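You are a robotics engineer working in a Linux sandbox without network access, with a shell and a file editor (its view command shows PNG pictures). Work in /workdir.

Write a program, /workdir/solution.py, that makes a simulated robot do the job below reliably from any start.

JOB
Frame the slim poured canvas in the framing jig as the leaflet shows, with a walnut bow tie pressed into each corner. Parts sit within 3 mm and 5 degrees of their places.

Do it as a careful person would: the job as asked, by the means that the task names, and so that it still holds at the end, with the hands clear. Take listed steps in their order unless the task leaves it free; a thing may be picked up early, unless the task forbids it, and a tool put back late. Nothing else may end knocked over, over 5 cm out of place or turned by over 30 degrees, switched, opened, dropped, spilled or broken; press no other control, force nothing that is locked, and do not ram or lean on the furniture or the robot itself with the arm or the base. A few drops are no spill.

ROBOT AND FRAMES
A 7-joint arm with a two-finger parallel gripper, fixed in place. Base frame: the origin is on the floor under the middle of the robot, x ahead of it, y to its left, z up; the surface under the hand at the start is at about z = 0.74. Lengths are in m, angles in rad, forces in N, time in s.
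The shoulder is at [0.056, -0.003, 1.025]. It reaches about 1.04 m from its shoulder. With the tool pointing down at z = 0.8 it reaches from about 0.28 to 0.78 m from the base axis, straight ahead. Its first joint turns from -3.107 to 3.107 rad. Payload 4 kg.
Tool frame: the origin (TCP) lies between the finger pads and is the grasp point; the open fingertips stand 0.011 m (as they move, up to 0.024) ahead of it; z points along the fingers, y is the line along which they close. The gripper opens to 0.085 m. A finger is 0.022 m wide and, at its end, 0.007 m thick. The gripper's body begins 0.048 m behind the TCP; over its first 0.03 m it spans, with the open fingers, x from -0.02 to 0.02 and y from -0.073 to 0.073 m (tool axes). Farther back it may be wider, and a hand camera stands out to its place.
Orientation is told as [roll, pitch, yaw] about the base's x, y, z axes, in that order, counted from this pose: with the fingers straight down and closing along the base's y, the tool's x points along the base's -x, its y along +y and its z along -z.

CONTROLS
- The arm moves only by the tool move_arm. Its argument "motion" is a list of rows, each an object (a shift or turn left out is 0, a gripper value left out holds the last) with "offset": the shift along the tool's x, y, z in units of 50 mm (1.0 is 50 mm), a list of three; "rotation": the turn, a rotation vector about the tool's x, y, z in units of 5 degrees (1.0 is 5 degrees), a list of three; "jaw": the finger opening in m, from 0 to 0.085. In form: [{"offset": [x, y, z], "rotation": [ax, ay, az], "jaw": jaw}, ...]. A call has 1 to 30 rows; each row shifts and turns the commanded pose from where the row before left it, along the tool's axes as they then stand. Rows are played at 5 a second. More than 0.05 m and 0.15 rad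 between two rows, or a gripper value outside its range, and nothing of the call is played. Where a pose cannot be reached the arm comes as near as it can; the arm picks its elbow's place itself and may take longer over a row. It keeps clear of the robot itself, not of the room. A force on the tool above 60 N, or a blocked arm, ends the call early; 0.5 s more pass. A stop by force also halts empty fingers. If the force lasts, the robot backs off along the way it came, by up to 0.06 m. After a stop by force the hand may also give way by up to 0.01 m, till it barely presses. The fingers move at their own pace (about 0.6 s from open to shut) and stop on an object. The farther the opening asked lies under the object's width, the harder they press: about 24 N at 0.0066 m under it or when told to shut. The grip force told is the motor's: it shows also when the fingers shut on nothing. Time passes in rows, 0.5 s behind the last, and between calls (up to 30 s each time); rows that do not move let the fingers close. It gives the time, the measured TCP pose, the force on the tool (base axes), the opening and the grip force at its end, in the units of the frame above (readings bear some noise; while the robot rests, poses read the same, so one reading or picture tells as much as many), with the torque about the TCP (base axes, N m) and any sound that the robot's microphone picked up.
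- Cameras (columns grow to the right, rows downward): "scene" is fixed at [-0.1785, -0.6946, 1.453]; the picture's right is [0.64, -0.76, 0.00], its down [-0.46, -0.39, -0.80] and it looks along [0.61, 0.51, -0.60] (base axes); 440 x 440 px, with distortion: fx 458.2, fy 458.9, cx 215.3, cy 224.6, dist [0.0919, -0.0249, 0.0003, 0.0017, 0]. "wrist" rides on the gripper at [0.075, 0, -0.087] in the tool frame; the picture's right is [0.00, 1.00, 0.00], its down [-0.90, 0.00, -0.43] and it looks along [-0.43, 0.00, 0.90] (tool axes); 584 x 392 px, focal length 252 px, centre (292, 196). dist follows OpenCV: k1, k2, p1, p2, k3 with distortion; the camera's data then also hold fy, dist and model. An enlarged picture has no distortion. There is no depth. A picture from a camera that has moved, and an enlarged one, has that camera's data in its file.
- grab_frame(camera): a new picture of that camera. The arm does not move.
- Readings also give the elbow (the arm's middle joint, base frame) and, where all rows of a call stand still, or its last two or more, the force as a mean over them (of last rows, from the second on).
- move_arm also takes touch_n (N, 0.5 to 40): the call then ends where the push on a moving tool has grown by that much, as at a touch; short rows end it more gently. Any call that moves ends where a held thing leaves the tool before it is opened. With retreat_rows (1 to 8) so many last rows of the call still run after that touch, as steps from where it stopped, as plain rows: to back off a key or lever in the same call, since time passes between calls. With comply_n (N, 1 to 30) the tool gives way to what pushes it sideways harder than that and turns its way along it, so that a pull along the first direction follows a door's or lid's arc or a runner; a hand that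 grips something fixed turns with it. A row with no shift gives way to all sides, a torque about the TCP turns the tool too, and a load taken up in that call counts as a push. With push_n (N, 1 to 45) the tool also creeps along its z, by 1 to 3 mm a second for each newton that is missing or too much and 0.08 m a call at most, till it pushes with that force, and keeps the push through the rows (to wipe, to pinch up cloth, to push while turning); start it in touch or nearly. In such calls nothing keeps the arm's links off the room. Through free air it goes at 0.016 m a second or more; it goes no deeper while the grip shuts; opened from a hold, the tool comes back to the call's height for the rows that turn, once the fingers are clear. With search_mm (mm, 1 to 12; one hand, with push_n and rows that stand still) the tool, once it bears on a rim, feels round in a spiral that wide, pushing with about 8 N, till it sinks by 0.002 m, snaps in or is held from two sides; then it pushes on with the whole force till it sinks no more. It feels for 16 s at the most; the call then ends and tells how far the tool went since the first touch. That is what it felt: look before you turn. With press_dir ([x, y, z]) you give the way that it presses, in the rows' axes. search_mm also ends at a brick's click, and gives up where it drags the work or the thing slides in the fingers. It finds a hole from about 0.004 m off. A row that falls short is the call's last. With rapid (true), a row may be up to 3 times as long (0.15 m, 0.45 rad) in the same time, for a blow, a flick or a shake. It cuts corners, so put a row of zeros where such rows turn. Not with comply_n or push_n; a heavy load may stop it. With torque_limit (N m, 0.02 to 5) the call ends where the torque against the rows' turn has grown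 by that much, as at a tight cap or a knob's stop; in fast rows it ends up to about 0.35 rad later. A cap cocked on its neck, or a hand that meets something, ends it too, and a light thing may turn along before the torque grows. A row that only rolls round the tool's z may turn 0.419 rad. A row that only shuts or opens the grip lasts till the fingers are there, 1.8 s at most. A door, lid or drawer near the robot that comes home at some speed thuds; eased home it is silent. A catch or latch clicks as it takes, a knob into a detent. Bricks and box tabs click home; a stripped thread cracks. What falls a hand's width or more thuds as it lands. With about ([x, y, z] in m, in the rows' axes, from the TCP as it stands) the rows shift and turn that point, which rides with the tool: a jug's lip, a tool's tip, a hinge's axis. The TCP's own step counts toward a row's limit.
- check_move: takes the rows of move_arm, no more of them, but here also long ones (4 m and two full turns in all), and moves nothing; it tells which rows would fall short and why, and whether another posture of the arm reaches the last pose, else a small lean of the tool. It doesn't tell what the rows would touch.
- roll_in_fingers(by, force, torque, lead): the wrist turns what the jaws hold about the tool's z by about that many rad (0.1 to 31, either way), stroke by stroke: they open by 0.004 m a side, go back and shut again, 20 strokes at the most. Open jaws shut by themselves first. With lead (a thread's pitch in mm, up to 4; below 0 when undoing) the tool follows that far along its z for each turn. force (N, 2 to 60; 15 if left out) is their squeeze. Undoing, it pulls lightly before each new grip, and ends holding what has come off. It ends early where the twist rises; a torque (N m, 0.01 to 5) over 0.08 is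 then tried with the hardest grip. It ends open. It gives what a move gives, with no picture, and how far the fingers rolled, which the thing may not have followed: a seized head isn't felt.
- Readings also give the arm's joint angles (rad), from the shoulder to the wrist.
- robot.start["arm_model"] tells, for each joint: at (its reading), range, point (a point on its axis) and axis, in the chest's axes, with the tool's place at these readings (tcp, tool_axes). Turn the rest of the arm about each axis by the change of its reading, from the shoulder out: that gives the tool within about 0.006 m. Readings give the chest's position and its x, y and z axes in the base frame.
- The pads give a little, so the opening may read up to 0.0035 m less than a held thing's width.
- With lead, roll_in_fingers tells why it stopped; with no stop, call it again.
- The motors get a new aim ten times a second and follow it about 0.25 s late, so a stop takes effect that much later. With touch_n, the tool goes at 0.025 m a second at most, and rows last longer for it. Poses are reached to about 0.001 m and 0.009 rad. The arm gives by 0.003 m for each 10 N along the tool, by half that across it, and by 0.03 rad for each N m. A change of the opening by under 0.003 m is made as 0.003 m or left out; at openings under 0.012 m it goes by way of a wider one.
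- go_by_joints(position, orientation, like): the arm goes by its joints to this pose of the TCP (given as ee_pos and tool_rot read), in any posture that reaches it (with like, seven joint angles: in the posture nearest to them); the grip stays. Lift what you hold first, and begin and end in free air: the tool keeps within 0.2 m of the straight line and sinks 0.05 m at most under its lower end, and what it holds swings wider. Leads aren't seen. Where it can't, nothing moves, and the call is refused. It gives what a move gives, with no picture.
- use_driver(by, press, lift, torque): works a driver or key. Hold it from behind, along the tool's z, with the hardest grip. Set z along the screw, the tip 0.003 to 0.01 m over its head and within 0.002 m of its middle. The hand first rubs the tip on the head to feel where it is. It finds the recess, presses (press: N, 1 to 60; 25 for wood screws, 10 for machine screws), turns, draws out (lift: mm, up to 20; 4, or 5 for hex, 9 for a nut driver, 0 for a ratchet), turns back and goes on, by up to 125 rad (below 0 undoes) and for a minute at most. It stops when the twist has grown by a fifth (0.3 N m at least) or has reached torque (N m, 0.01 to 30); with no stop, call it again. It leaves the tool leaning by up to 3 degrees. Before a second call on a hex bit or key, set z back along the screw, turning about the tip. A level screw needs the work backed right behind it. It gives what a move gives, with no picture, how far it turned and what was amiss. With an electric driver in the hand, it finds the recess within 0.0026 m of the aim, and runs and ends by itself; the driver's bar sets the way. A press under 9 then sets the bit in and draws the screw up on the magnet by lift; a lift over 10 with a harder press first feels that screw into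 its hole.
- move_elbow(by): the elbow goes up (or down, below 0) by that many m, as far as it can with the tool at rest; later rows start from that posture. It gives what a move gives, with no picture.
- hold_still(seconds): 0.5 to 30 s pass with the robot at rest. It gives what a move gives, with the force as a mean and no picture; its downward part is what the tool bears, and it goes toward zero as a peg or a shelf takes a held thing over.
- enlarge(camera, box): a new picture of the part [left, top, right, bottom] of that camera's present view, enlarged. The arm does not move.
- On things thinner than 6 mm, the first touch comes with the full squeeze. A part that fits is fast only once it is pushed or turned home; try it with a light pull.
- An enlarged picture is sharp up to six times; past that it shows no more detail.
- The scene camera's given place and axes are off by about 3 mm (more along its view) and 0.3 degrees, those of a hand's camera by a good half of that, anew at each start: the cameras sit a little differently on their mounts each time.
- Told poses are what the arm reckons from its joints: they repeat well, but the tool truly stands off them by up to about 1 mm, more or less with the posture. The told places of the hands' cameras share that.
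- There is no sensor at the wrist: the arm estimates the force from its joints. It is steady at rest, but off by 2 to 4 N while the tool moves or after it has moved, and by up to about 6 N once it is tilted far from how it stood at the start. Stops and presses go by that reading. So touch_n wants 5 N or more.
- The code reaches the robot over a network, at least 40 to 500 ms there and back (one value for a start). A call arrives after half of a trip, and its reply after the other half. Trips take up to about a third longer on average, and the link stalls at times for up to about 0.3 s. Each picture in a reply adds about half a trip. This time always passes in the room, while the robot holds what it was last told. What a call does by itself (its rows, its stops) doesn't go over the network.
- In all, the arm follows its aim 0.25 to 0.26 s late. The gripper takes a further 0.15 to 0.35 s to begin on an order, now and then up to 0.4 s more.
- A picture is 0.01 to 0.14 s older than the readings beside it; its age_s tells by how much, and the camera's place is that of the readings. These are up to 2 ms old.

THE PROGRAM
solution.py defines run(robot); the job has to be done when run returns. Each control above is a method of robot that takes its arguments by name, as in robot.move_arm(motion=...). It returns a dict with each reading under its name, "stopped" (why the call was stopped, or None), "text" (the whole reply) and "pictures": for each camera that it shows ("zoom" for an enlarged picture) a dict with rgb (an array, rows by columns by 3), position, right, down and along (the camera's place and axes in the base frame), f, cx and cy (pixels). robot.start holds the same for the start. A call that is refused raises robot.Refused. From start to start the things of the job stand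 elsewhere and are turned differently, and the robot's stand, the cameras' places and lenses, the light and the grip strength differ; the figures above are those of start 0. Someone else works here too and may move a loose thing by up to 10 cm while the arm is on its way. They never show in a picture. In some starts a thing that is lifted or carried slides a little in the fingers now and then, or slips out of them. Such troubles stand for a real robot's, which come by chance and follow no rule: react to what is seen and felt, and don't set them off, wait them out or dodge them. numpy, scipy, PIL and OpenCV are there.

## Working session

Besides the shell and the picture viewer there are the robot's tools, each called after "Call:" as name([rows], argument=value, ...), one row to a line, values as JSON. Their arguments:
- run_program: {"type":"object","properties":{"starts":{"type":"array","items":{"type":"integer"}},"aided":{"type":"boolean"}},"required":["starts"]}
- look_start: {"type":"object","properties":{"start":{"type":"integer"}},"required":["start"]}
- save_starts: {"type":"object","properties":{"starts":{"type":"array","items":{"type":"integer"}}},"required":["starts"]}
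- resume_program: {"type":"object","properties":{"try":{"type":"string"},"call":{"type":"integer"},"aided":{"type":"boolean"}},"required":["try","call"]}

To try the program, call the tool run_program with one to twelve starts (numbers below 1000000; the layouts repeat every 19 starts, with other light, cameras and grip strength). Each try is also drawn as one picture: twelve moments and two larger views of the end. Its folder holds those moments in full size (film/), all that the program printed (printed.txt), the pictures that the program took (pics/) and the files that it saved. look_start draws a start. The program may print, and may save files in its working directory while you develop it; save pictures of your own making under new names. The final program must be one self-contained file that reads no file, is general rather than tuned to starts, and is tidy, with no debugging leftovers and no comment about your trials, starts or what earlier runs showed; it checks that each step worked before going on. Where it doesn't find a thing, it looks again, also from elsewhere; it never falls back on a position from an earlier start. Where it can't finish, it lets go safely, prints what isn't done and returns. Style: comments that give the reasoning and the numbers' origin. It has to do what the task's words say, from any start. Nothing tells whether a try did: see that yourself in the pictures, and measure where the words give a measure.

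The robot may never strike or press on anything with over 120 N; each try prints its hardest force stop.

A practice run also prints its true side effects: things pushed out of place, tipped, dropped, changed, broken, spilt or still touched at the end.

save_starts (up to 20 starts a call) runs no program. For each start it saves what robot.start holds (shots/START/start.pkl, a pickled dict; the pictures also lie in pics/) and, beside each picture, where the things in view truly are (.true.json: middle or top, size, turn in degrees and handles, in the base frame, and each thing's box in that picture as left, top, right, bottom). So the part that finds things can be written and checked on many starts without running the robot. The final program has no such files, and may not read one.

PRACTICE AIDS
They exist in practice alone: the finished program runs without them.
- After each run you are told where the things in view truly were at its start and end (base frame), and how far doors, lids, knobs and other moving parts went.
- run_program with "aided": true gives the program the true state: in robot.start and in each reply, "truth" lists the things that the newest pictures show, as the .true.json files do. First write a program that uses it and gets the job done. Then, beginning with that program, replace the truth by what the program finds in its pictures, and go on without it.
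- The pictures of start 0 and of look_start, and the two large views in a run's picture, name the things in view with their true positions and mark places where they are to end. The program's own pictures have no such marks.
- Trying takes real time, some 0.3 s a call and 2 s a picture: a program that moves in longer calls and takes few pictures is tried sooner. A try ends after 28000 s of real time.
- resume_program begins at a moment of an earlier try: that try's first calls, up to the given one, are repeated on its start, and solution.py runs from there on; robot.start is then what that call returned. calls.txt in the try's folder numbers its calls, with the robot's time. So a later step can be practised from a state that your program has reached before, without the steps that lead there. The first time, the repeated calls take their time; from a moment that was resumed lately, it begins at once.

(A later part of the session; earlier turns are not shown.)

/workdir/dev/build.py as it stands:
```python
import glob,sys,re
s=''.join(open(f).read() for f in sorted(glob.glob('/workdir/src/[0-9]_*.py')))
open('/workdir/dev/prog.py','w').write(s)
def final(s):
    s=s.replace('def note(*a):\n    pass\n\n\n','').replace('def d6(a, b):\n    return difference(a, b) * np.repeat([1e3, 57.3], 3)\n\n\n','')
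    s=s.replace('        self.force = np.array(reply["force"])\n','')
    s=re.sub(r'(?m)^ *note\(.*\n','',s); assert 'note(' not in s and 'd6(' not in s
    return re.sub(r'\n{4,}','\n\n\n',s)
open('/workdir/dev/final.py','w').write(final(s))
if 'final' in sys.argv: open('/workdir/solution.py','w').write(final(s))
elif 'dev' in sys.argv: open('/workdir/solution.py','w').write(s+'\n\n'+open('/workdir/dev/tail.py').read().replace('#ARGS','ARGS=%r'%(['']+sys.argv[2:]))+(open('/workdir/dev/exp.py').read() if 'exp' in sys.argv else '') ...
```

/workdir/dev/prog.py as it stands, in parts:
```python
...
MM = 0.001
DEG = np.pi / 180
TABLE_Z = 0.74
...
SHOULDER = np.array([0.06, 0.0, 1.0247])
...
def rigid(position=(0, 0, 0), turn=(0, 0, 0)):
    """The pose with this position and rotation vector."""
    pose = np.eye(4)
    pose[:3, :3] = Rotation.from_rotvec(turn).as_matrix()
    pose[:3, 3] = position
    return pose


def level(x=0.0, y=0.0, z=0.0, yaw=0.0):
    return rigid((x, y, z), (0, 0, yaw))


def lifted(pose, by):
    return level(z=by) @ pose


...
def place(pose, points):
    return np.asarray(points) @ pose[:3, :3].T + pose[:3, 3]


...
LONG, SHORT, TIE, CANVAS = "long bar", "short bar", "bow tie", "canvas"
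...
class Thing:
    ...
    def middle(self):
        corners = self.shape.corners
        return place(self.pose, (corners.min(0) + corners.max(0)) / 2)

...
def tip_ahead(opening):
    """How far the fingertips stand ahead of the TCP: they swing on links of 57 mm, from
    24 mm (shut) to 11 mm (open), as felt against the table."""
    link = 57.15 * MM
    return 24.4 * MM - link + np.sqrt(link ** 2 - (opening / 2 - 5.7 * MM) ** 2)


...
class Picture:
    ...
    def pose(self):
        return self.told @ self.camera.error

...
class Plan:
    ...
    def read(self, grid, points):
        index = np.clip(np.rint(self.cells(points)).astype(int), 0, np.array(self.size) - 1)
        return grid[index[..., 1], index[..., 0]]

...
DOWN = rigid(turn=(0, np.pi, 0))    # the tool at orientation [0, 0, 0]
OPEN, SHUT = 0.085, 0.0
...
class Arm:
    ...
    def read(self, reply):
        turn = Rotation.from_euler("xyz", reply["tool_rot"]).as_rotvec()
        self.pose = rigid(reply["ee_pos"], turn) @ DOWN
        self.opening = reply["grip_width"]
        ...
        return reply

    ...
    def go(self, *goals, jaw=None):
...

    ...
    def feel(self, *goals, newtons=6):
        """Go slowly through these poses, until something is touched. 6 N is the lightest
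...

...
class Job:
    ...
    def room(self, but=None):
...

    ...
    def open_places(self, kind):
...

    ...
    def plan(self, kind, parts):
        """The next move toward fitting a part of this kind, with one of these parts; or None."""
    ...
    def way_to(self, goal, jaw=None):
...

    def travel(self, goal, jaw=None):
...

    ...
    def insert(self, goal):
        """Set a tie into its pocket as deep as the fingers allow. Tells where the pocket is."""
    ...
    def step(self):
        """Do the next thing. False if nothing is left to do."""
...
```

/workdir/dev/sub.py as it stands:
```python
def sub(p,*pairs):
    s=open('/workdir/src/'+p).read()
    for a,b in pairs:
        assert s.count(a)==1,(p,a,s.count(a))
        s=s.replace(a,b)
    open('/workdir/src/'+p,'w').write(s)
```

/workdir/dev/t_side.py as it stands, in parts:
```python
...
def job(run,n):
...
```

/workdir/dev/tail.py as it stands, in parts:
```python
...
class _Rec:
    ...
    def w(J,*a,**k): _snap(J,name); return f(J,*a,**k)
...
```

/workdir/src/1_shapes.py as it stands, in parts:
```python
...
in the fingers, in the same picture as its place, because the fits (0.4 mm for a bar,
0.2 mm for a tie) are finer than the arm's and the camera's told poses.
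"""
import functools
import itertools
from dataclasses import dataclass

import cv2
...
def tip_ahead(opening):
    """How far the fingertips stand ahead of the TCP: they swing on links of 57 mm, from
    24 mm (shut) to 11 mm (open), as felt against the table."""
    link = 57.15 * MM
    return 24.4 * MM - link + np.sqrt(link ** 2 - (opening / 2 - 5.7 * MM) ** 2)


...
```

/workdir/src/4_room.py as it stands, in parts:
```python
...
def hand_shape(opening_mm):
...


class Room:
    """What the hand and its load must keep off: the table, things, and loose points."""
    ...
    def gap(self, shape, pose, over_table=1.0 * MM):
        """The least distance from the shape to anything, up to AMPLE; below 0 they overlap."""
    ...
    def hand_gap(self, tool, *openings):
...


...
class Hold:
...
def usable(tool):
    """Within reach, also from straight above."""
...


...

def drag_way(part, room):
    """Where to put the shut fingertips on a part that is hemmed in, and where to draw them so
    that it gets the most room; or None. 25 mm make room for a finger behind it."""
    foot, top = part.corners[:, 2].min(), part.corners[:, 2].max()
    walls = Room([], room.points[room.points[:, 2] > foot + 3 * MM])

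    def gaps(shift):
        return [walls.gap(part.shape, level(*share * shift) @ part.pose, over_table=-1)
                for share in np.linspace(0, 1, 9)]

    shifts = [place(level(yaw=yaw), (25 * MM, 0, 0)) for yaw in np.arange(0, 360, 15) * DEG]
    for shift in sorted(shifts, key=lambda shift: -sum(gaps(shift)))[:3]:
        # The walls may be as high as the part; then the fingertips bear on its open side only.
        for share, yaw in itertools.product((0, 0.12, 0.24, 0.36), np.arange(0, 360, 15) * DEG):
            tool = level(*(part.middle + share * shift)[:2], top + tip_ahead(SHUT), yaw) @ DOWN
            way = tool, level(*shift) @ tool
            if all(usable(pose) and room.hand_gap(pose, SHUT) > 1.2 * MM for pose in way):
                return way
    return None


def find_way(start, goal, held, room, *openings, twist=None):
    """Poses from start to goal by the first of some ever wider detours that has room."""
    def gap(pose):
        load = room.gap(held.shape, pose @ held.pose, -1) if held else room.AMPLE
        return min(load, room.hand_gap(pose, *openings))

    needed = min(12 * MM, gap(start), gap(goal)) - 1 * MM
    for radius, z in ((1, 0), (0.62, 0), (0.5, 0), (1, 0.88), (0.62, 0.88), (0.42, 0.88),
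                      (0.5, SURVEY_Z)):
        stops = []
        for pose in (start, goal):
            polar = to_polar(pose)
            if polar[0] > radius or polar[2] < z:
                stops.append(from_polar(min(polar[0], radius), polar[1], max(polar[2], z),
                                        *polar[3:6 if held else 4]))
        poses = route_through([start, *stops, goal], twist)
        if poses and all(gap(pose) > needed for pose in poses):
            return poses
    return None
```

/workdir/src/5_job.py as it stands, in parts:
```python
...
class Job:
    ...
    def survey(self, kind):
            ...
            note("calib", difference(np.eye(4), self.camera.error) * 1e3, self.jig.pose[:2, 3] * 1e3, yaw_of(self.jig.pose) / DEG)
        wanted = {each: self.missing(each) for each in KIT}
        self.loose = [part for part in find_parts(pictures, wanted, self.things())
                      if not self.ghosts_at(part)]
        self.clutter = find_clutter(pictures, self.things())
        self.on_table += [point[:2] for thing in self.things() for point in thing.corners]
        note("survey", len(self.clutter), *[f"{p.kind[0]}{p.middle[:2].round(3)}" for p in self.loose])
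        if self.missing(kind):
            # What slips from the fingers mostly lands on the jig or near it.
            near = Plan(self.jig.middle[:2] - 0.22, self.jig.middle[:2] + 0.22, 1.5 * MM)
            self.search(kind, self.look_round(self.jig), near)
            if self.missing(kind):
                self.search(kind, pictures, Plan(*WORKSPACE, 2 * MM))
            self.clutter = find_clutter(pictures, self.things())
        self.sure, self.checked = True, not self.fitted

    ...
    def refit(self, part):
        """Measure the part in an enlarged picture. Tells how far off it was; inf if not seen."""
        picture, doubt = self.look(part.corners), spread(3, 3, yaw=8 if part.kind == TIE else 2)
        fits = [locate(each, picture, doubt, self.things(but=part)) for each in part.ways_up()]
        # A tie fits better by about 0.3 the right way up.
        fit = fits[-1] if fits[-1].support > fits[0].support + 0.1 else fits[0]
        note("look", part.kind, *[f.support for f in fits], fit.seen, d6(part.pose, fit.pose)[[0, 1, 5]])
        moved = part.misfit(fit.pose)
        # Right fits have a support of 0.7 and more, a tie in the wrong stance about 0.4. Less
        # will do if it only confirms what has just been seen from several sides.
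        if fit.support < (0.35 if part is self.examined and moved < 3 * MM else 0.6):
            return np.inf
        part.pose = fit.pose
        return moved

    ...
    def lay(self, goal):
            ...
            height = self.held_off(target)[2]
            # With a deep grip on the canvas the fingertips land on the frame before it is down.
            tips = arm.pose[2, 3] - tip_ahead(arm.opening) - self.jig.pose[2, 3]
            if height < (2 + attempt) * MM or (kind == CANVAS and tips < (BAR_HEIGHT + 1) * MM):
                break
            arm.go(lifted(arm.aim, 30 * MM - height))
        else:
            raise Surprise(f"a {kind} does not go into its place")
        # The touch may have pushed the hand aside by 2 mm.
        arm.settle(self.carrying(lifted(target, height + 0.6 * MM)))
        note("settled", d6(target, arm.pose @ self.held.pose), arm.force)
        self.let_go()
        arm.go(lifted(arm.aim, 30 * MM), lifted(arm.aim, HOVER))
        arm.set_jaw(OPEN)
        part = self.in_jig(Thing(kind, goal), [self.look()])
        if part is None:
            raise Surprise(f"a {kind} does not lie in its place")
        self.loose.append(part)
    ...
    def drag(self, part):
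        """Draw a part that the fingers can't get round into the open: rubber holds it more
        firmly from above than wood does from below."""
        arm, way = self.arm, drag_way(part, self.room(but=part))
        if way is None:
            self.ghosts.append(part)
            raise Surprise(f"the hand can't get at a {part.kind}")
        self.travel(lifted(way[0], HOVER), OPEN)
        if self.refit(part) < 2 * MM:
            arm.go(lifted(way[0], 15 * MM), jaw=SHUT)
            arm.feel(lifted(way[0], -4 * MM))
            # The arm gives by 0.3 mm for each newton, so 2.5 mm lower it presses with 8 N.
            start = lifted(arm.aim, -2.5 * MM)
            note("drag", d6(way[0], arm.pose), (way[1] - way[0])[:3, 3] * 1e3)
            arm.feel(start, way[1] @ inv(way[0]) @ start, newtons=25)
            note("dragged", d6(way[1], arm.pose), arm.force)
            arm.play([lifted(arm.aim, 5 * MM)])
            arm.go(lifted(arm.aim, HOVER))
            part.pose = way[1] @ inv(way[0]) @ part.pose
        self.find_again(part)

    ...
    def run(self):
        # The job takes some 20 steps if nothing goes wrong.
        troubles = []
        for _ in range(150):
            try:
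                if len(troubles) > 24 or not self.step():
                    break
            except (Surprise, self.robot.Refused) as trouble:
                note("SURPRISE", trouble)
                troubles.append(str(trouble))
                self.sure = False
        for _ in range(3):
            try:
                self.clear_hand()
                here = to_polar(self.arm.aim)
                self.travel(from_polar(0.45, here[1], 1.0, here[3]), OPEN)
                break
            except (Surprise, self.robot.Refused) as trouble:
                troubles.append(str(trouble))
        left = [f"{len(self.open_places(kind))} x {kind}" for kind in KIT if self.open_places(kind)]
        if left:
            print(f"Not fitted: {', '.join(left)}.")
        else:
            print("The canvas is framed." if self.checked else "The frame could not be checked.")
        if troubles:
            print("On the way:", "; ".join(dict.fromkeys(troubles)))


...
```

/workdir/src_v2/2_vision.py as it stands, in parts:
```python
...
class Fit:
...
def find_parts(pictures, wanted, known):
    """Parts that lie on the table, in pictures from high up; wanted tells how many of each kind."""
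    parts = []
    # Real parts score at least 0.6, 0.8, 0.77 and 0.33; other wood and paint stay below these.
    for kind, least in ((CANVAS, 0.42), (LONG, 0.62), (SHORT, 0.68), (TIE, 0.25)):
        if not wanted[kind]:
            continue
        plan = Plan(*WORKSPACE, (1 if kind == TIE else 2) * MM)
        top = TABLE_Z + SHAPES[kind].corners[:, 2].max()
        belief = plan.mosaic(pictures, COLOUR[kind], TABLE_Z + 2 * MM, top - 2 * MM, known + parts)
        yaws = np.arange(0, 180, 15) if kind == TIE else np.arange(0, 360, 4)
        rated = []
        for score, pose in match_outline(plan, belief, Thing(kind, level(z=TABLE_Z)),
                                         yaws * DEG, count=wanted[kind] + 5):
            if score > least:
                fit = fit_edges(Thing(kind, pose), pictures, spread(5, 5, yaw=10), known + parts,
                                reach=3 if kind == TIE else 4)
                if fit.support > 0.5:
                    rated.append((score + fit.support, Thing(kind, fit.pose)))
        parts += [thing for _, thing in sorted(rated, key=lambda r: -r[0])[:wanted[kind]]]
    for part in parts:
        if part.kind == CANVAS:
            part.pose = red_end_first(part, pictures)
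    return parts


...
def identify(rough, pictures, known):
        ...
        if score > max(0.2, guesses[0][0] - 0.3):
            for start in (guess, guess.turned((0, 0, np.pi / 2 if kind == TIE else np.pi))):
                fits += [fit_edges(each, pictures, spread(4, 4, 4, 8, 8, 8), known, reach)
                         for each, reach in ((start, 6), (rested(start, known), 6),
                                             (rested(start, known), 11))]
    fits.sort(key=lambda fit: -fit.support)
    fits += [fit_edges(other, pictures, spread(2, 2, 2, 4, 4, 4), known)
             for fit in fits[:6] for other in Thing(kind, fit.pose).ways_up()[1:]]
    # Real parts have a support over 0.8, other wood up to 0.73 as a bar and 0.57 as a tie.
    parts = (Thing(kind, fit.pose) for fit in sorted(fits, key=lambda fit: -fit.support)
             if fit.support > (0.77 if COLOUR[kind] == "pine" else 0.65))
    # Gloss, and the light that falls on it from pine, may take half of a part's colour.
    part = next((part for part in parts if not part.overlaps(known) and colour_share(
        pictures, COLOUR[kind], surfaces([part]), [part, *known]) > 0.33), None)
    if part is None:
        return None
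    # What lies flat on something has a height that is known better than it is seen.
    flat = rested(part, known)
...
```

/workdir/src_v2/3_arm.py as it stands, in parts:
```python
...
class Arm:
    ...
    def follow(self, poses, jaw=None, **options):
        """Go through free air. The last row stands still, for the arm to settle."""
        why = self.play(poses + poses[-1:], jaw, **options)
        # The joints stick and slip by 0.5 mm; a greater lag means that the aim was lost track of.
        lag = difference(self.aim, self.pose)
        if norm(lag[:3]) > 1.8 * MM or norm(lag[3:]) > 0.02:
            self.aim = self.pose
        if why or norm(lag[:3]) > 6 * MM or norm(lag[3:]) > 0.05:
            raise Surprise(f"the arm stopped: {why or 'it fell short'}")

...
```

View /workdir/m1.png

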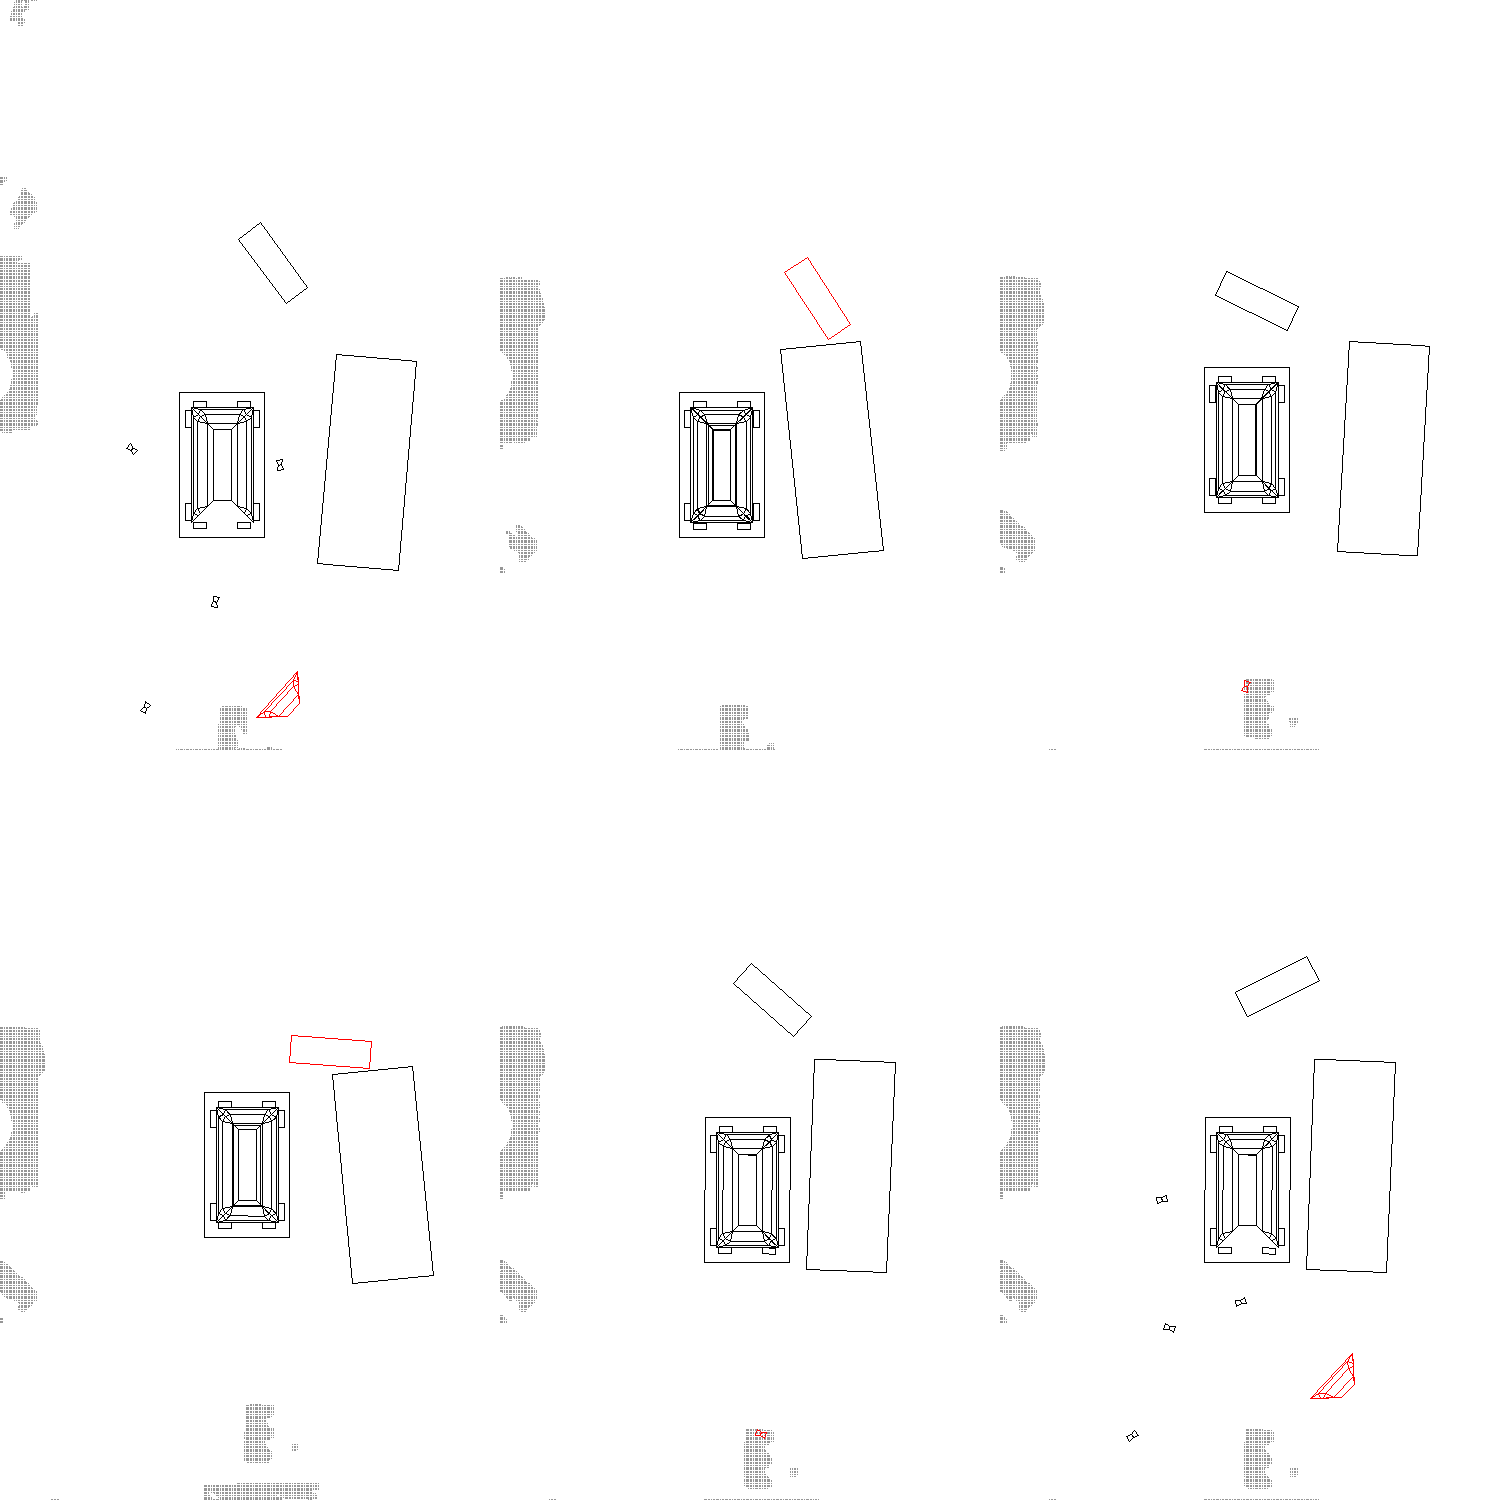

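```bash
cd /workdir && cp -r src src_v3 && python - <<'E'
exec(open('dev/sub.py').read())
s=open('src/4_room.py').read(); a=s.index('def drag_way'); b=s.index('def find_way')
s=s[:a]+'''def drag_way(part, room):
    """Where to put the shut fingertips on a part that is hemmed in or lies too far out, and
    where to draw them to; or None. 25 mm make room for a finger behind the part."""
    foot, top = part.corners[:, 2].min(), part.corners[:, 2].max()
    walls = Room([], room.points[room.points[:, 2] > foot + 3 * MM])

    def drawback(shift):
        gaps = [walls.gap(part.shape, level(*share * shift) @ part.pose, over_table=-1)
                for share in np.linspace(0, 1, 9)]
        return norm(part.middle + shift - SHOULDER) / 10 - np.mean(gaps)

    yaws = np.arange(0, 360, 15) * DEG
    shifts = sorted((place(level(yaw=yaw), (25 * MM, 0, 0)) for yaw in yaws), key=drawback)
    # The walls may be as high as the part; then the fingertips bear on its open side only.
    for lean, shift, share, yaw in itertools.product(
            np.array([0, -30, -46]) * DEG, shifts[:3], (0, 0.12, 0.24, 0.36), yaws):
        tool = level(yaw=yaw) @ rigid(turn=(0, lean, 0)) @ DOWN
        corners = place(tool, hand_shape(0).corners)
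        lowest = corners[corners[:, 2] < corners[:, 2].min() + 1 * MM].mean(0)
        tool = level(*np.r_[part.middle[:2], top] + share * shift - lowest) @ tool
        way = tool, level(*shift) @ tool
        if all(usable(pose) and room.hand_gap(pose, SHUT) > 1.2 * MM for pose in way):
            return way
    return None


'''+s[b:]
open('src/4_room.py','w').write(s)
E
cat > dev/exp.py <<'E'

def _main(J):
    global SHOULDER
    arm=J.arm; part=max((p for p in J.loose if p.kind==SHORT),key=lambda p:norm(p.middle[:2]))
    out=np.r_[part.middle[:2]-SHOULDER[:2],0]; out/=norm(out)
    tool=level(yaw=np.arctan2(out[1],out[0]))@rigid(turn=(0,-46*DEG,0))@DOWN
    tool=level(*part.middle[:2]-out[:2]*.05,TABLE_Z+.002+.011*np.sin(46*DEG))@tool@level(z=-tip_ahead(0))
    try:
        J.travel(lifted(tool,.05),SHUT); arm.feel(tool); arm.feel(level(*out*.082)@tool,newtons=15); arm.go(level(*out*.06)@tool,lifted(level(*out*.06)@tool,.05))
    except Surprise as e: print('setup',e)
    J.sure=False
    try:
        while J.open_places(SHORT): J.step()
    except Surprise as e: print(e)
E
grep "MOVE" runs/034_start222/notes.txt | cut -c1-120 | head -6;  N=$(grep "MOVE short" runs/034_start222/notes.txt | head -1 | cut -d' ' -f1); echo $N; python dev/build.py dev snap 034_start222 $N exp; python dev/t_side3.py 0 5 in
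```

```text
27 MOVE long bar 1 [354.49 -118.55 749.00] -> [499.55 -180.51] skew 0.00 lean 0.00 cost 0.00
48 MOVE long bar 0 [372.72 71.51 749.00] -> [591.55 -180.46] skew 0.00 lean 0.00 cost 0.00
67 MOVE short bar 0 [424.58 -337.28 749.00] -> [545.50 -81.49] skew 0.00 lean 0.00 cost 0.00
85 MOVE short bar None [706.44 -539.16 749.00] -> [525.59 -460.71] skew -30.00 lean 38.00 cost 4.90
98 MOVE short bar 1 [526.73 -466.60 749.00] -> [545.60 -279.49] skew 0.00 lean 0.00 cost 0.00
100 MOVE short bar 1 [530.58 -466.46 749.00] -> [545.60 -279.49] skew 0.00 lean 0.00 cost 0.00
67
(90, 0, 0) [ 15. -15.  12.] [t1 w14 lean10 sk0 c2.8 op28] 6.1s
(-90, 0, 0) [-71.  14.  12.] DRAG (array([ 0., -0.]), array([12.5, 21.7])) 45.1s
(0, 90, 0) [15. 20. 16.] [t1 w12 lean0 sk0 c1.9 op26] 8.8s
(180, 0, 0) [70. 18. 13.] DRAG (array([0., 0.]), array([ 17.7, -17.7])) 23.0s
(0, 0, 0) [-32.  -4.  12.] [t0 w12 lean0 sk0 c1.3 op26] 6.5s
```

```bash
cd /workdir && sed -i 's/np.array(\[0, -30, -46\]) \* DEG, shifts/np.array([0, 30, 46]) * DEG, shifts/' src/4_room.py && sed -i 's/level(yaw=np.arctan2(out\[1\],out\[0\]))@rigid(turn=(0,-46\*DEG,0))/level(yaw=np.pi+np.arctan2(out[1],out[0]))@rigid(turn=(0,46*DEG,0))/' dev/exp.py && python dev/build.py dev snap 034_start222 67 exp
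```

```text
(no output)
```

Call:
resume_program(try="034_start222", call=67)

```text
start 222: the program ran to its end; ended at 306 s after 88 calls; force stops 0; side effects: none; picture: runs/035_start222/film.png
truly, at the start (base frame, m): long frame bar middle [0.372, 0.071, 0.749], turned 171.0 degrees; short frame bar middle [0.423, -0.337, 0.749], turned -15.0 degrees; long frame bar middle [0.353, -0.118, 0.749], turned -91.0 degrees; short frame bar middle [0.704, -0.539, 0.749], turned -140.0 degrees; walnut bow tie middle [0.561, -0.347, 0.747], turned -4.0 degrees; walnut bow tie middle [0.391, -0.475, 0.747], turned -114.0 degrees; walnut bow tie middle [0.53, -0.395, 0.747], turned 112.0 degrees; walnut bow tie middle [0.508, -0.653, 0.747], turned -128.0 degrees; slim poured canvas middle [0.583, 0.236, 0.75], turned -99.0 degrees
truly, at the end (base frame, m): long frame bar middle [0.585, -0.181, 0.761], turned 90.0 degrees; short frame bar middle [0.544, -0.088, 0.761], turned 180.0 degrees; long frame bar middle [0.504, -0.181, 0.761], turned -90.0 degrees; short frame bar middle [0.545, -0.274, 0.761], turned 0.0 degrees; walnut bow tie middle [0.561, -0.347, 0.747], turned -4.0 degrees; walnut bow tie middle [0.391, -0.475, 0.747], turned -114.0 degrees; walnut bow tie middle [0.53, -0.395, 0.747], turned 112.0 degrees; walnut bow tie middle [0.508, -0.653, 0.747], turned -128.0 degrees; slim poured canvas middle [0.583, 0.236, 0.75], turned -99.0 degrees; frame leaflet middle [0.78, -0.147, 0.873], turned -84.0 degrees; comb tine middle [0.566, -0.676, 0.773], turned -90.0 degrees; comb tine middle [0.565, -0.716, 0.773], turned -90.0 degrees; tine holder middle [0.565, -0.715, 0.754], turned -92.0 degrees
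setup there is no free way for the hand
calls 88 cpu 8 surprises 0
```

```bash
cd /workdir && grep -v "held\|in jig\|settled\|halves" runs/035_start222/notes.txt | cut -c1-170 | head -50
```

```text
88 survey 16863 c[0.583 0.236] s[ 0.425 -0.337] s[ 0.706 -0.539] b[ 0.392 -0.476] b[ 0.531 -0.395] b[ 0.562 -0.347] b[ 0.51  -0.654]
94 MOVE short bar 0 [424.70 -337.16 749.00] -> [545.50 -81.49] skew 0.00 lean 0.00 cost 0.00
97 look short bar 1.00 334 [-1.13 -0.20 -0.15]
100 look short bar 0.97 325 [-0.34 0.26 0.03]
101 grip 31.90 [-0.29 -0.75 -1.04 0.11 0.11 -0.09]
106 laid [-0.25 0.97 3.15 0.23 -0.43 0.00] [-0.60 -0.80 0.20]
114 laid [-0.46 -0.30 0.03 0.14 -0.44 -0.05] [-0.80 0.00 2.20]
121 MOVE short bar None [706.43 -538.95 749.00] -> [525.67 -460.63] skew -30.00 lean 38.00 cost 4.90
123 look short bar 1.00 314 [1.59 -0.78 -0.48]
126 look short bar 1.00 294 [-0.25 0.15 0.00]
129 grip 31.90 [0.17 0.67 -0.80 -0.16 -0.30 -0.31]
132 down [-0.58 0.87 0.37]
134 MOVE short bar 1 [526.82 -466.52 749.00] -> [545.60 -279.49] skew 0.00 lean 0.00 cost 0.00
136 look short bar 1.00 329 [-2.85 0.42 0.18]
139 look short bar 0.98 323 [0.11 -0.29 0.01]
140 grip 31.90 [-0.01 -0.58 -0.04 -0.12 0.40 0.19]
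148 laid [0.56 -0.08 0.47 0.02 -0.04 -0.01] [-0.50 -0.20 1.10]
```

```bash
cd /workdir && python - <<'E'
exec(open('dev/sub.py').read())
sub('4_room.py',('np.array([0, 30, 46]) * DEG, shifts','np.array([0, 15, 30, 38, 46]) * DEG, shifts'))
E
sed -i 's/46\*DEG/30*DEG/g' dev/exp.py && python dev/build.py dev snap 034_start222 67 exp && cat > dev/t_tmp.py <<'E'
import sys; sys.path.insert(0,'dev')
from t_side import *
J=job('034_start222',67); part=max((p for p in J.loose if p.kind==SHORT),key=lambda p:norm(p.middle[:2]))
out=np.r_[part.middle[:2]-SHOULDER[:2],0]; out/=norm(out)
for lean in (30,38,46):
    tool=level(yaw=np.pi+np.arctan2(out[1],out[0]))@rigid(turn=(0,lean*DEG,0))@DOWN
    tool=level(*part.middle[:2]-out[:2]*.05,TABLE_Z+.002+.011*np.sin(lean*DEG))@tool@level(z=-tip_ahead(0))
    print(lean,[usable(level(*out*d)@tool) for d in (0,.04,.06,.082,.1)],J.way_to(lifted(tool,.05),SHUT) is not None)
p0=part.pose.copy()
for d in (.02,.04,.06,.08,.1):
    part.pose=level(*out*d)@p0; m=J.plan(SHORT,[part]); w=drag_way(part,J.room(but=part))
    print(d,'r%.3f'%norm(part.middle[:2]-SHOULDER[:2]),m is not None,w and (np.arccos(-w[0][2,2])/DEG,(w[1]-w[0])[:2,3]*1e3))
E
python dev/t_tmp.py
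```

```text
30 [np.True_, np.True_, np.True_, np.True_, False] True
38 [False, False, np.True_, np.True_, np.True_] False
46 [False, False, False, False, False] False
0.02 r0.862 True (np.float64(29.99999999999998), array([-17.7,  17.7]))
0.04 r0.882 True (np.float64(29.99999999999998), array([-17.7,  17.7]))
0.06 r0.902 False (np.float64(37.999999999999986), array([-17.7,  17.7]))
0.08 r0.922 False (np.float64(37.999999999999986), array([-17.7,  17.7]))
0.1 r0.942 False (np.float64(45.999999999999986), array([-17.7,  17.7]))
```

Call:
resume_program(try="034_start222", call=67)

```text
start 222: the program ran to its end; ended at 439 s after 132 calls; force stops 0; side effects: none; picture: runs/036_start222/film.png
truly, at the start (base frame, m): long frame bar middle [0.372, 0.071, 0.749], turned 171.0 degrees; short frame bar middle [0.423, -0.337, 0.749], turned -15.0 degrees; long frame bar middle [0.353, -0.118, 0.749], turned -91.0 degrees; short frame bar middle [0.704, -0.539, 0.749], turned -140.0 degrees; walnut bow tie middle [0.561, -0.347, 0.747], turned -4.0 degrees; walnut bow tie middle [0.391, -0.475, 0.747], turned -114.0 degrees; walnut bow tie middle [0.53, -0.395, 0.747], turned 112.0 degrees; walnut bow tie middle [0.508, -0.653, 0.747], turned -128.0 degrees; slim poured canvas middle [0.583, 0.236, 0.75], turned -99.0 degrees
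truly, at the end (base frame, m): long frame bar middle [0.585, -0.181, 0.761], turned 90.0 degrees; short frame bar middle [0.545, -0.088, 0.761], turned 180.0 degrees; long frame bar middle [0.504, -0.18, 0.761], turned -90.0 degrees; short frame bar middle [0.545, -0.274, 0.761], turned 0.0 degrees; walnut bow tie middle [0.561, -0.347, 0.747], turned -4.0 degrees; walnut bow tie middle [0.391, -0.475, 0.747], turned -114.0 degrees; walnut bow tie middle [0.53, -0.395, 0.747], turned 112.0 degrees; walnut bow tie middle [0.508, -0.653, 0.747], turned -128.0 degrees; slim poured canvas middle [0.583, 0.236, 0.75], turned -99.0 degrees; frame leaflet middle [0.78, -0.147, 0.873], turned -84.0 degrees; comb tine middle [0.566, -0.676, 0.773], turned -90.0 degrees; comb tine middle [0.565, -0.716, 0.773], turned -90.0 degrees; tine holder middle [0.565, -0.715, 0.754], turned -92.0 degrees
calls 132 cpu 21 surprises 0
```

```bash
cd /workdir && R=$(ls -d runs/*_start222 | tail -1); echo $R; grep -v "held\|in jig\|settled\|halves" $R/notes.txt | cut -c1-170 | head -50
```

```text
runs/036_start222
93 survey 42334 c[0.583 0.236] s[ 0.425 -0.337] s[ 0.758 -0.582] b[ 0.51  -0.654] b[ 0.392 -0.476] b[ 0.562 -0.347] b[ 0.531 -0.395]
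99 MOVE short bar 0 [424.78 -337.21 749.00] -> [545.50 -81.49] skew 0.00 lean 0.00 cost 0.00
102 look short bar 1.00 332 [-0.92 -0.18 -0.14]
105 look short bar 0.97 325 [-0.69 0.10 -0.01]
106 grip 31.90 [-0.95 0.21 -0.94 -0.00 0.00 0.12]
114 laid [-1.59 -0.03 0.39 0.13 0.08 -0.19] [-0.60 -0.50 0.70]
124 look short bar 1.00 410 [1.26 -1.51 -0.48]
130 examine short bar [755.76 -581.62 749.00] [755.77 -581.50 749.00] [-0.00 0.00 1.00] -129.71
133 look short bar 1.00 440 [0.09 0.12 -0.04]
135 drag [0.75 0.35 1.06 -0.05 0.67 0.06] [-17.68 17.68 0.00]
136 dragged [2.49 0.22 2.29 0.03 0.96 0.11] [2.80 -2.00 3.60]
144 examine short bar [738.12 -563.97 749.00] [737.66 -564.04 749.00] [0.00 0.00 1.00] -129.51
146 look short bar 1.00 477 [0.04 -0.01 0.06]
148 drag [0.16 -0.06 0.31 -0.15 0.42 0.06] [-17.68 17.68 0.00]
149 dragged [1.61 -0.91 1.14 -0.06 0.83 0.11] [2.90 -1.90 4.30]
157 examine short bar [719.96 -546.39 749.00] [720.04 -545.51 749.00] [0.00 0.00 1.00] -129.68
157 MOVE short bar None [720.04 -545.51 749.00] -> [527.77 -458.49] skew -45.00 lean 38.00 cost 6.15
159 look short bar 1.00 371 [0.23 0.01 -0.05]
162 look short bar 1.00 358 [-0.24 0.02 -0.01]
165 grip 32.80 [0.68 0.49 0.23 0.10 -0.01 -0.13]
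168 down [-1.26 0.88 -0.04]
170 MOVE short bar 1 [528.32 -464.47 749.00] -> [545.60 -279.49] skew 0.00 lean 0.00 cost 0.00
173 look short bar 0.58 322 [-7.41 -0.39 5.06]
179 examine short bar [528.32 -464.47 749.00] [551.04 -460.62 749.00] [-0.00 0.00 1.00] -169.63
179 MOVE short bar 1 [551.04 -460.62 749.00] -> [545.60 -279.49] skew 0.00 lean 0.00 cost 0.00
181 look short bar 1.00 332 [0.57 -0.12 0.04]
184 look short bar 0.98 323 [0.26 -0.08 -0.00]
185 grip 31.90 [-0.89 -0.09 1.86 0.17 -0.11 -0.07]
193 laid [0.31 0.64 0.28 -0.01 0.21 0.10] [-1.10 -0.90 3.10]
```

```bash
cd /workdir && python - <<'E'
exec(open('dev/sub.py').read())
sub('1_shapes.py',
('''    24 mm (shut) to 11 mm (open), as felt against the table."""''','''    the gripper's stated 24 mm (shut) to its 11 mm (open)."""'''),
('''0.2 mm for a tie) are finer than the arm's and the camera's told poses.
''','''0.2 mm for a tie) are finer than the arm's and the camera's told poses.

The job is a loop that does the next thing for the state that it believes in. Whenever
something turns out otherwise (a part has been moved, has slipped or does not go in),
the hand comes clear, everything is looked for afresh, and the loop goes on from there.
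'''))
sub('2_vision.py',
('''    # Real parts score at least 0.6, 0.8, 0.77 and 0.33; other wood and paint stay below these.
''','''    # A full footprint scores 1. Other wood fills part of a bar's, so bars need the most; the
    # canvas's paint is patchy, and from this height a tie is only some ten pixels long.
'''),
('''    # Real parts have a support over 0.8, other wood up to 0.73 as a bar and 0.57 as a tie.
''','''    # Any block of wood bears out a bar's long edges, which are about three quarters of all.
'''))
sub('3_arm.py',
('''        # The joints stick and slip by 0.5 mm; a greater lag means that the aim was lost track of.
''','''        # Poses are reached to 1 mm and 0.009 rad; at twice that the aim was lost track of.
'''))
sub('5_job.py',
('''        # A tie fits better by about 0.3 the right way up.
''','''        # A tie's chamfers fit only the right way up; if that is in doubt, it is as believed.
'''),
('''        # Right fits have a support of 0.7 and more, a tie in the wrong stance about 0.4. Less
        # will do if it only confirms what has just been seen from several sides.
''','''        # Even in the wrong stance, up to half of a tie's edges lie on edges in the picture.
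        # Less will do if the fit only confirms what has just been seen from several sides.
'''),
('''            # What slips from the fingers mostly lands on the jig or near it.
''','''            # All parts are carried to the jig, so one that has fallen is likeliest on or by it.
'''),
('''        # The touch may have pushed the hand aside by 2 mm.
''','''        # A stop's slope may have pushed the hand aside, and it would spring back on opening.
'''),
('''        """Draw a part that the fingers can't get round into the open: rubber holds it more
        firmly from above than wood does from below."""''','''        """Draw a part that the fingers can't get round into the open: the rubber holds it
        more firmly from above than the table or the jig does from below."""'''),
('''        # The job takes some 20 steps if nothing goes wrong.
''','''        # Nine parts take some 20 steps; the limits leave room for each to go wrong twice.
'''))
E
python dev/build.py final; awk 'length>100{print FNR": "length}' solution.py; wc -l solution.py; grep -n "note\|d6\|open(\|print(\|pickle\|truth" solution.py; grep -n "#" solution.py | grep -v -- "-----" | cut -c1-150
```

```text
1841 solution.py
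1833:            print(f"Not fitted: {', '.join(left)}.")
1835:            print("The canvas is framed." if self.checked else "The frame could not be checked.")
1837:            print("On the way:", "; ".join(dict.fromkeys(troubles)))
26:# From the robot's arm model: where its first two axes meet, and the lengths of its links.
29:GRASP_REACH = 0.96      # from the shoulder's axis, with the hand leaning out by 46 degrees
33:# Poses (4 x 4 matrices)
77:# Shapes. Outer sizes are those of the kit; the details were measured by fitting these
78:# same models to enlarged pictures from several sides. All are given in mm.
110:# Half a pocket's rim, as (into the bar, along the mitre).
115:# The pockets' middles in the finished frame (230 x 124 mm), half a bar's width inside it.
186:# The card's outline and its three dark drawings, as (leftward, up the card).
299:    # A body rests on the face that looks down most nearly; here that is along one of its axes.
326:# Behind the palm: the wrist, the camera, a box opposite to it and the arm's own camera head.
335:# Pictures
358:    mount: np.ndarray   # its told pose in the tool frame
359:    error: np.ndarray   # its true pose in its told frame
360:    grey: np.ndarray    # the bare table's colour, which stands for light and colour cast
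374:        # The links are drawn roughly: keep 0.012 rad (1.5 mm at the fingers) away from them.
403:            # In bright light pine's red is clipped, and then its green too.
475:# Fitting a shape's edges to pictures
485:            # A skin of 0.05 mm keeps a lump from hiding its own edges.
528:    # The flat parts of the profiles tell how steep the grain alone is.
558:    support: float   # the share of the visible edges that the pictures bear out
559:    seen: int        # the number of samples on visible edges
596:    # Where two edges run side by side, only one of them may show.
615:    # A grid out to twice the doubt, with steps that move the edges by a few pixels.
637:# Finding things
654:        # Of the jig only the plate and the stops are blue.
669:        # No second thing has its middle inside this one.
679:    # Its x is taken toward the robot's left, which is the left in the leaflet's drawings.
737:    # A full footprint scores 1. Other wood fills part of a bar's, so bars need the most; the
738:    # canvas's paint is patchy, and from this height a tie is only some ten pixels long.
763:    # The frame hides nothing that lies on it, but pine that is seen against it counts half.
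794:    # Any block of wood bears out a bar's long edges, which are about three quarters of all.
797:    # Gloss, and the light that falls on it from pine, may take half of a part's colour.
802:    # What lies flat on something has a height that is known better than it is seen.
825:# The arm
828:DOWN = rigid(turn=(0, np.pi, 0))    # the tool at orientation [0, 0, 0]
846:    # The wrist bends by 2.04 rad at most, and spins about when it comes near to straight.
883:    # For an upright tool the joint's angle is the yaw less the azimuth, but for half a turn.
905:        self.load = 0.0     # the width of what the fingers should be holding
927:                # The commanded pose now lies on the way, as far along as the tool got.
933:            # The pads give by 3.5 mm at the most.
950:        # Poses are reached to 1 mm and 0.009 rad; at twice that the aim was lost track of.
991:# Room for the hand, and grips
1035:        # Let go at a lean of 15 degrees or 3 mm over the table, a tie still comes to stand.
1049:    tool: np.ndarray    # the tool's pose in the part's frame
1051:    cost: float         # 0 for the grip that suits the part best
1052:    fine: bool          # upright and shallow enough to set the part into its place
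1068:    # Rows of (turn of the closing line, width, heights of the fingertips over the part's foot),
1069:    # the best first. A bar is taken above its ledge, or above the jig's board if it lies against
1070:    # that. The canvas and the ties sink into the frame, so they are taken by their tops.
1075:    # Shifts from the middle. The camera sees up to 95 mm along the tool's x, so a long bar is
1076:    # best taken off its middle. Within the leeway the fingers pass between the jig's stops.
1080:    # A tie may have fallen on its side or its end, so it is taken from all round.
1087:            # The lower corner of the 22 mm wide fingertip comes down to that height.
1099:                # Pads that reach less than 6 mm over a tie's corners squeeze it out.
1109:HOVER = 50 * MM     # a part that is lifted so far passes 18 mm over the frame and its ties
1110:SURVEY_Z = 1.08     # at this height the fingertips pass 6 cm over the leaflet
1118:    skew: float         # the hand's yaw against the part's; the pads then turn the part square
1119:    opening: float      # of the fingers as they come down
1159:        # 7 mm a side take up any error in the part's place; 2 mm do after a close look.
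1164:                # On the underside of a leaning hand the camera sees little of the table.
1184:    # The walls may be as high as the part; then the fingertips bear on its open side only.
1219:# The job
1222:# The parts' places in the jig's frame, in the leaflet's order. A tie's x points into the short bar.
1230:CAUGHT = RIM - 3.5 * MM     # a tie whose foot is lower than this is well past the pocket's mouth
1263:    goal: np.ndarray    # where the part is to go
1264:    number: int = None  # of its place in the jig; None if it goes to a spot on the table
1274:        self.fitted = {}        # (kind, number of the place): the part in it
1275:        self.held = None        # a Thing whose pose is in the tool frame
1276:        self.on_table = []      # points where things have been seen to lie
1277:        self.ghosts = []        # parts that were not there on a closer look, or need such a look
1278:        self.examined = None    # the part that was last seen from several sides
1279:        self.entries = [0.0]    # how far beyond the pockets, as they were seen, ties went in
1281:        self.misses = 0         # how often in a row a part was not quite where the hand went
1282:        self.sure = False       # whether the loose parts are known
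1283:        self.checked = True     # whether the fitted parts are known to be in place
1332:        # The camera looks back under the hand, so the arc is set off against that way.
1352:                # The middle of the picture lies 5 cm to the side of the tool's axis.
1393:            # Most of what lies ahead of the fingers is bare table.
1401:            # As the hand turns, the camera's mounting error turns with it, but the jig does not.
1410:            # All parts are carried to the jig, so one that has fallen is likeliest on or by it.
1499:        # A part that lies too far, too near or awkwardly is first set down where it is easy to
1500:        # take, and as nearly upright as can be. Failing that, one that is in its way is moved.
1539:        # A tie's chamfers fit only the right way up; if that is in doubt, it is as believed.
1542:        # Even in the wrong stance, up to half of a tie's edges lie on edges in the picture.
1543:        # Less will do if the fit only confirms what has just been seen from several sides.
1567:            # The tips swing forward as they shut, so after turning the part they sit high on it.
1572:        # The pads centre and square the part; along them it stays where it lay.
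1597:        # A part that hangs askew touches early; a firmer touch brings it level.
1613:            # The jig is measured in the same picture, which cancels the arm's and camera's errors.
1619:                # It comes down outside the long bars' mitres and moves in above the stops.
1623:            # It takes about 10 N to slide the hand down the slope of a stop.
1626:            # With a deep grip on the canvas the fingertips land on the frame before it is down.
1633:        # A stop's slope may have pushed the hand aside, and it would spring back on opening.
1667:            # Of that corner's bars, take the one that is free at both ends; or take them in turn.
1681:        # The chamfer catches 1 mm. The picture is least sure along the camera's view, so a tie
1682:        # that lands on the rim is tried again to either side that way (mm away from the camera).
1683:        # The camera's error is the same at each pocket, so the ties that are in give the middle.
1703:                    # It hangs lower than was thought, so it is farther along the line of sight.
1715:            # The arm gives by 0.3 mm for each newton.
1756:            # The arm gives by 0.3 mm for each newton, so 2.5 mm lower it presses with 8 N.
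1803:        # What lies on top of other things goes first.
1814:        # Nine parts take some 20 steps; the limits leave room for each to go wrong twice.
```

```bash
cd /workdir && grep -n "\.seen\|Fit(" solution.py src/*.py | cut -c1-170; sed -n 1740,1841p solution.py
```

```text
solution.py:585:            return Fit(first, 0.0, len(offsets))
solution.py:598:    return Fit(thing.pose, weights[found][borne_out].sum() / weights.sum(), len(offsets))
solution.py:606:        return Fit(thing.pose, 0.0, len(points))
src/2_vision.py:252:            return Fit(first, 0.0, len(offsets))
src/2_vision.py:265:    return Fit(thing.pose, weights[found][borne_out].sum() / weights.sum(), len(offsets))
src/2_vision.py:273:        return Fit(thing.pose, 0.0, len(points))
src/5_job.py:223:        note("in jig", part.kind, jig.support, fit.support, fit.seen, d6(part.pose, inv(error) @ fit.pose))
src/5_job.py:340:        note("look", part.kind, *[f.support for f in fits], fit.seen, d6(part.pose, fit.pose)[[0, 1, 5]])
src/5_job.py:386:        note("held", fit.support, fit.seen, d6(held.pose, fit.pose))
            else:
                self.lay(move.goal)
        elif moved == np.inf or self.misses > 2:
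            self.find_again(part)

    def drag(self, part):
        """Draw a part that the fingers can't get round into the open: the rubber holds it
        more firmly from above than the table or the jig does from below."""
        arm, way = self.arm, drag_way(part, self.room(but=part))
        if way is None:
            self.ghosts.append(part)
            raise Surprise(f"the hand can't get at a {part.kind}")
        self.travel(lifted(way[0], HOVER), OPEN)
        if self.refit(part) < 2 * MM:
            arm.go(lifted(way[0], 15 * MM), jaw=SHUT)
            arm.feel(lifted(way[0], -4 * MM))
            # The arm gives by 0.3 mm for each newton, so 2.5 mm lower it presses with 8 N.
            start = lifted(arm.aim, -2.5 * MM)
            arm.feel(start, way[1] @ inv(way[0]) @ start, newtons=25)
            arm.play([lifted(arm.aim, 5 * MM)])
            arm.go(lifted(arm.aim, HOVER))
            part.pose = way[1] @ inv(way[0]) @ part.pose
        self.find_again(part)

    def clear_hand(self):
        """Set down what is still held, and rise clear of everything."""
        arm = self.arm

        def rise():
            height = np.clip(TABLE_Z + 0.085 - arm.aim[2, 3], 0, HOVER)
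            arm.play([lifted(arm.aim, share * height) for share in (0.5, 1, 1)])

        if arm.load:
            rise()
            spot = self.free_spot(self.held, arm.load, arm.aim, self.room())
            if spot is not None:
                return self.set_down(spot)
            arm.feel(lifted(arm.aim, TABLE_Z - place(arm.aim, self.held.corners)[:, 2].min()))
        if arm.jaw != OPEN:
            self.let_go()
        rise()

    def step(self):
        """Do the next thing. False if nothing is left to do."""
        kind = next((kind for kind in PLACES if self.open_places(kind)), None)
        if not self.sure:
            self.clear_hand()
            self.survey(kind or CANVAS)
            return True
        for part, number in itertools.product(self.loose, self.open_places(kind) if kind else ()):
            if part.kind == kind and lies_in(part, self.goal(kind, number)):
                if kind == TIE:
                    self.press(self.goal(kind, number))
                self.loose.remove(part)
                self.fitted[kind, number] = Thing(kind, self.goal(kind, number))
                if kind == CANVAS:
                    self.checked = False
                return True
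        if not self.checked and not self.on_top():
            self.check_frame()
            return True
        if kind is None:
            return False
        # What lies on top of other things goes first.
        parts = self.on_top() or [part for part in self.loose if part.kind == kind]
        if not parts:
            raise Surprise(f"a {kind} was not found")
        if move := self.plan(kind, parts):
            self.make(move)
        else:
            self.drag(parts[0])
        return True

    def run(self):
        # Nine parts take some 20 steps; the limits leave room for each to go wrong twice.
        troubles = []
        for _ in range(150):
            try:
                if len(troubles) > 24 or not self.step():
                    break
            except (Surprise, self.robot.Refused) as trouble:
                troubles.append(str(trouble))
                self.sure = False
        for _ in range(3):
            try:
                self.clear_hand()
                here = to_polar(self.arm.aim)
                self.travel(from_polar(0.45, here[1], 1.0, here[3]), OPEN)
                break
            except (Surprise, self.robot.Refused) as trouble:
                troubles.append(str(trouble))
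        left = [f"{len(self.open_places(kind))} x {kind}" for kind in KIT if self.open_places(kind)]
        if left:
            print(f"Not fitted: {', '.join(left)}.")
        else:
            print("The canvas is framed." if self.checked else "The frame could not be checked.")
        if troubles:
            print("On the way:", "; ".join(dict.fromkeys(troubles)))


def run(robot):
    Job(robot).run()
```

```bash
cd /workdir && python - <<'E'
exec(open('dev/sub.py').read())
sub('2_vision.py',('''    seen: int        # the number of samples on visible edges
''',''),
('Fit(first, 0.0, len(offsets))','Fit(first, 0.0)'),
('/ weights.sum(), len(offsets))','/ weights.sum())'),
('Fit(thing.pose, 0.0, len(points))','Fit(thing.pose, 0.0)'))
s=open('src/5_job.py').read().replace(' fit.seen,',''); open('src/5_job.py','w').write(s)
E
python dev/build.py final && python -c "
import importlib.util,sys
sp=importlib.util.spec_from_file_location('s','solution.py'); m=importlib.util.module_from_spec(sp); sys.modules['s']=m; sp.loader.exec_module(m); print('ok',len(m.GRIPS))"; md5sum solution.py
```

```text
ok 4
7c188ceea2af70a2a31433397310628f  solution.py
```

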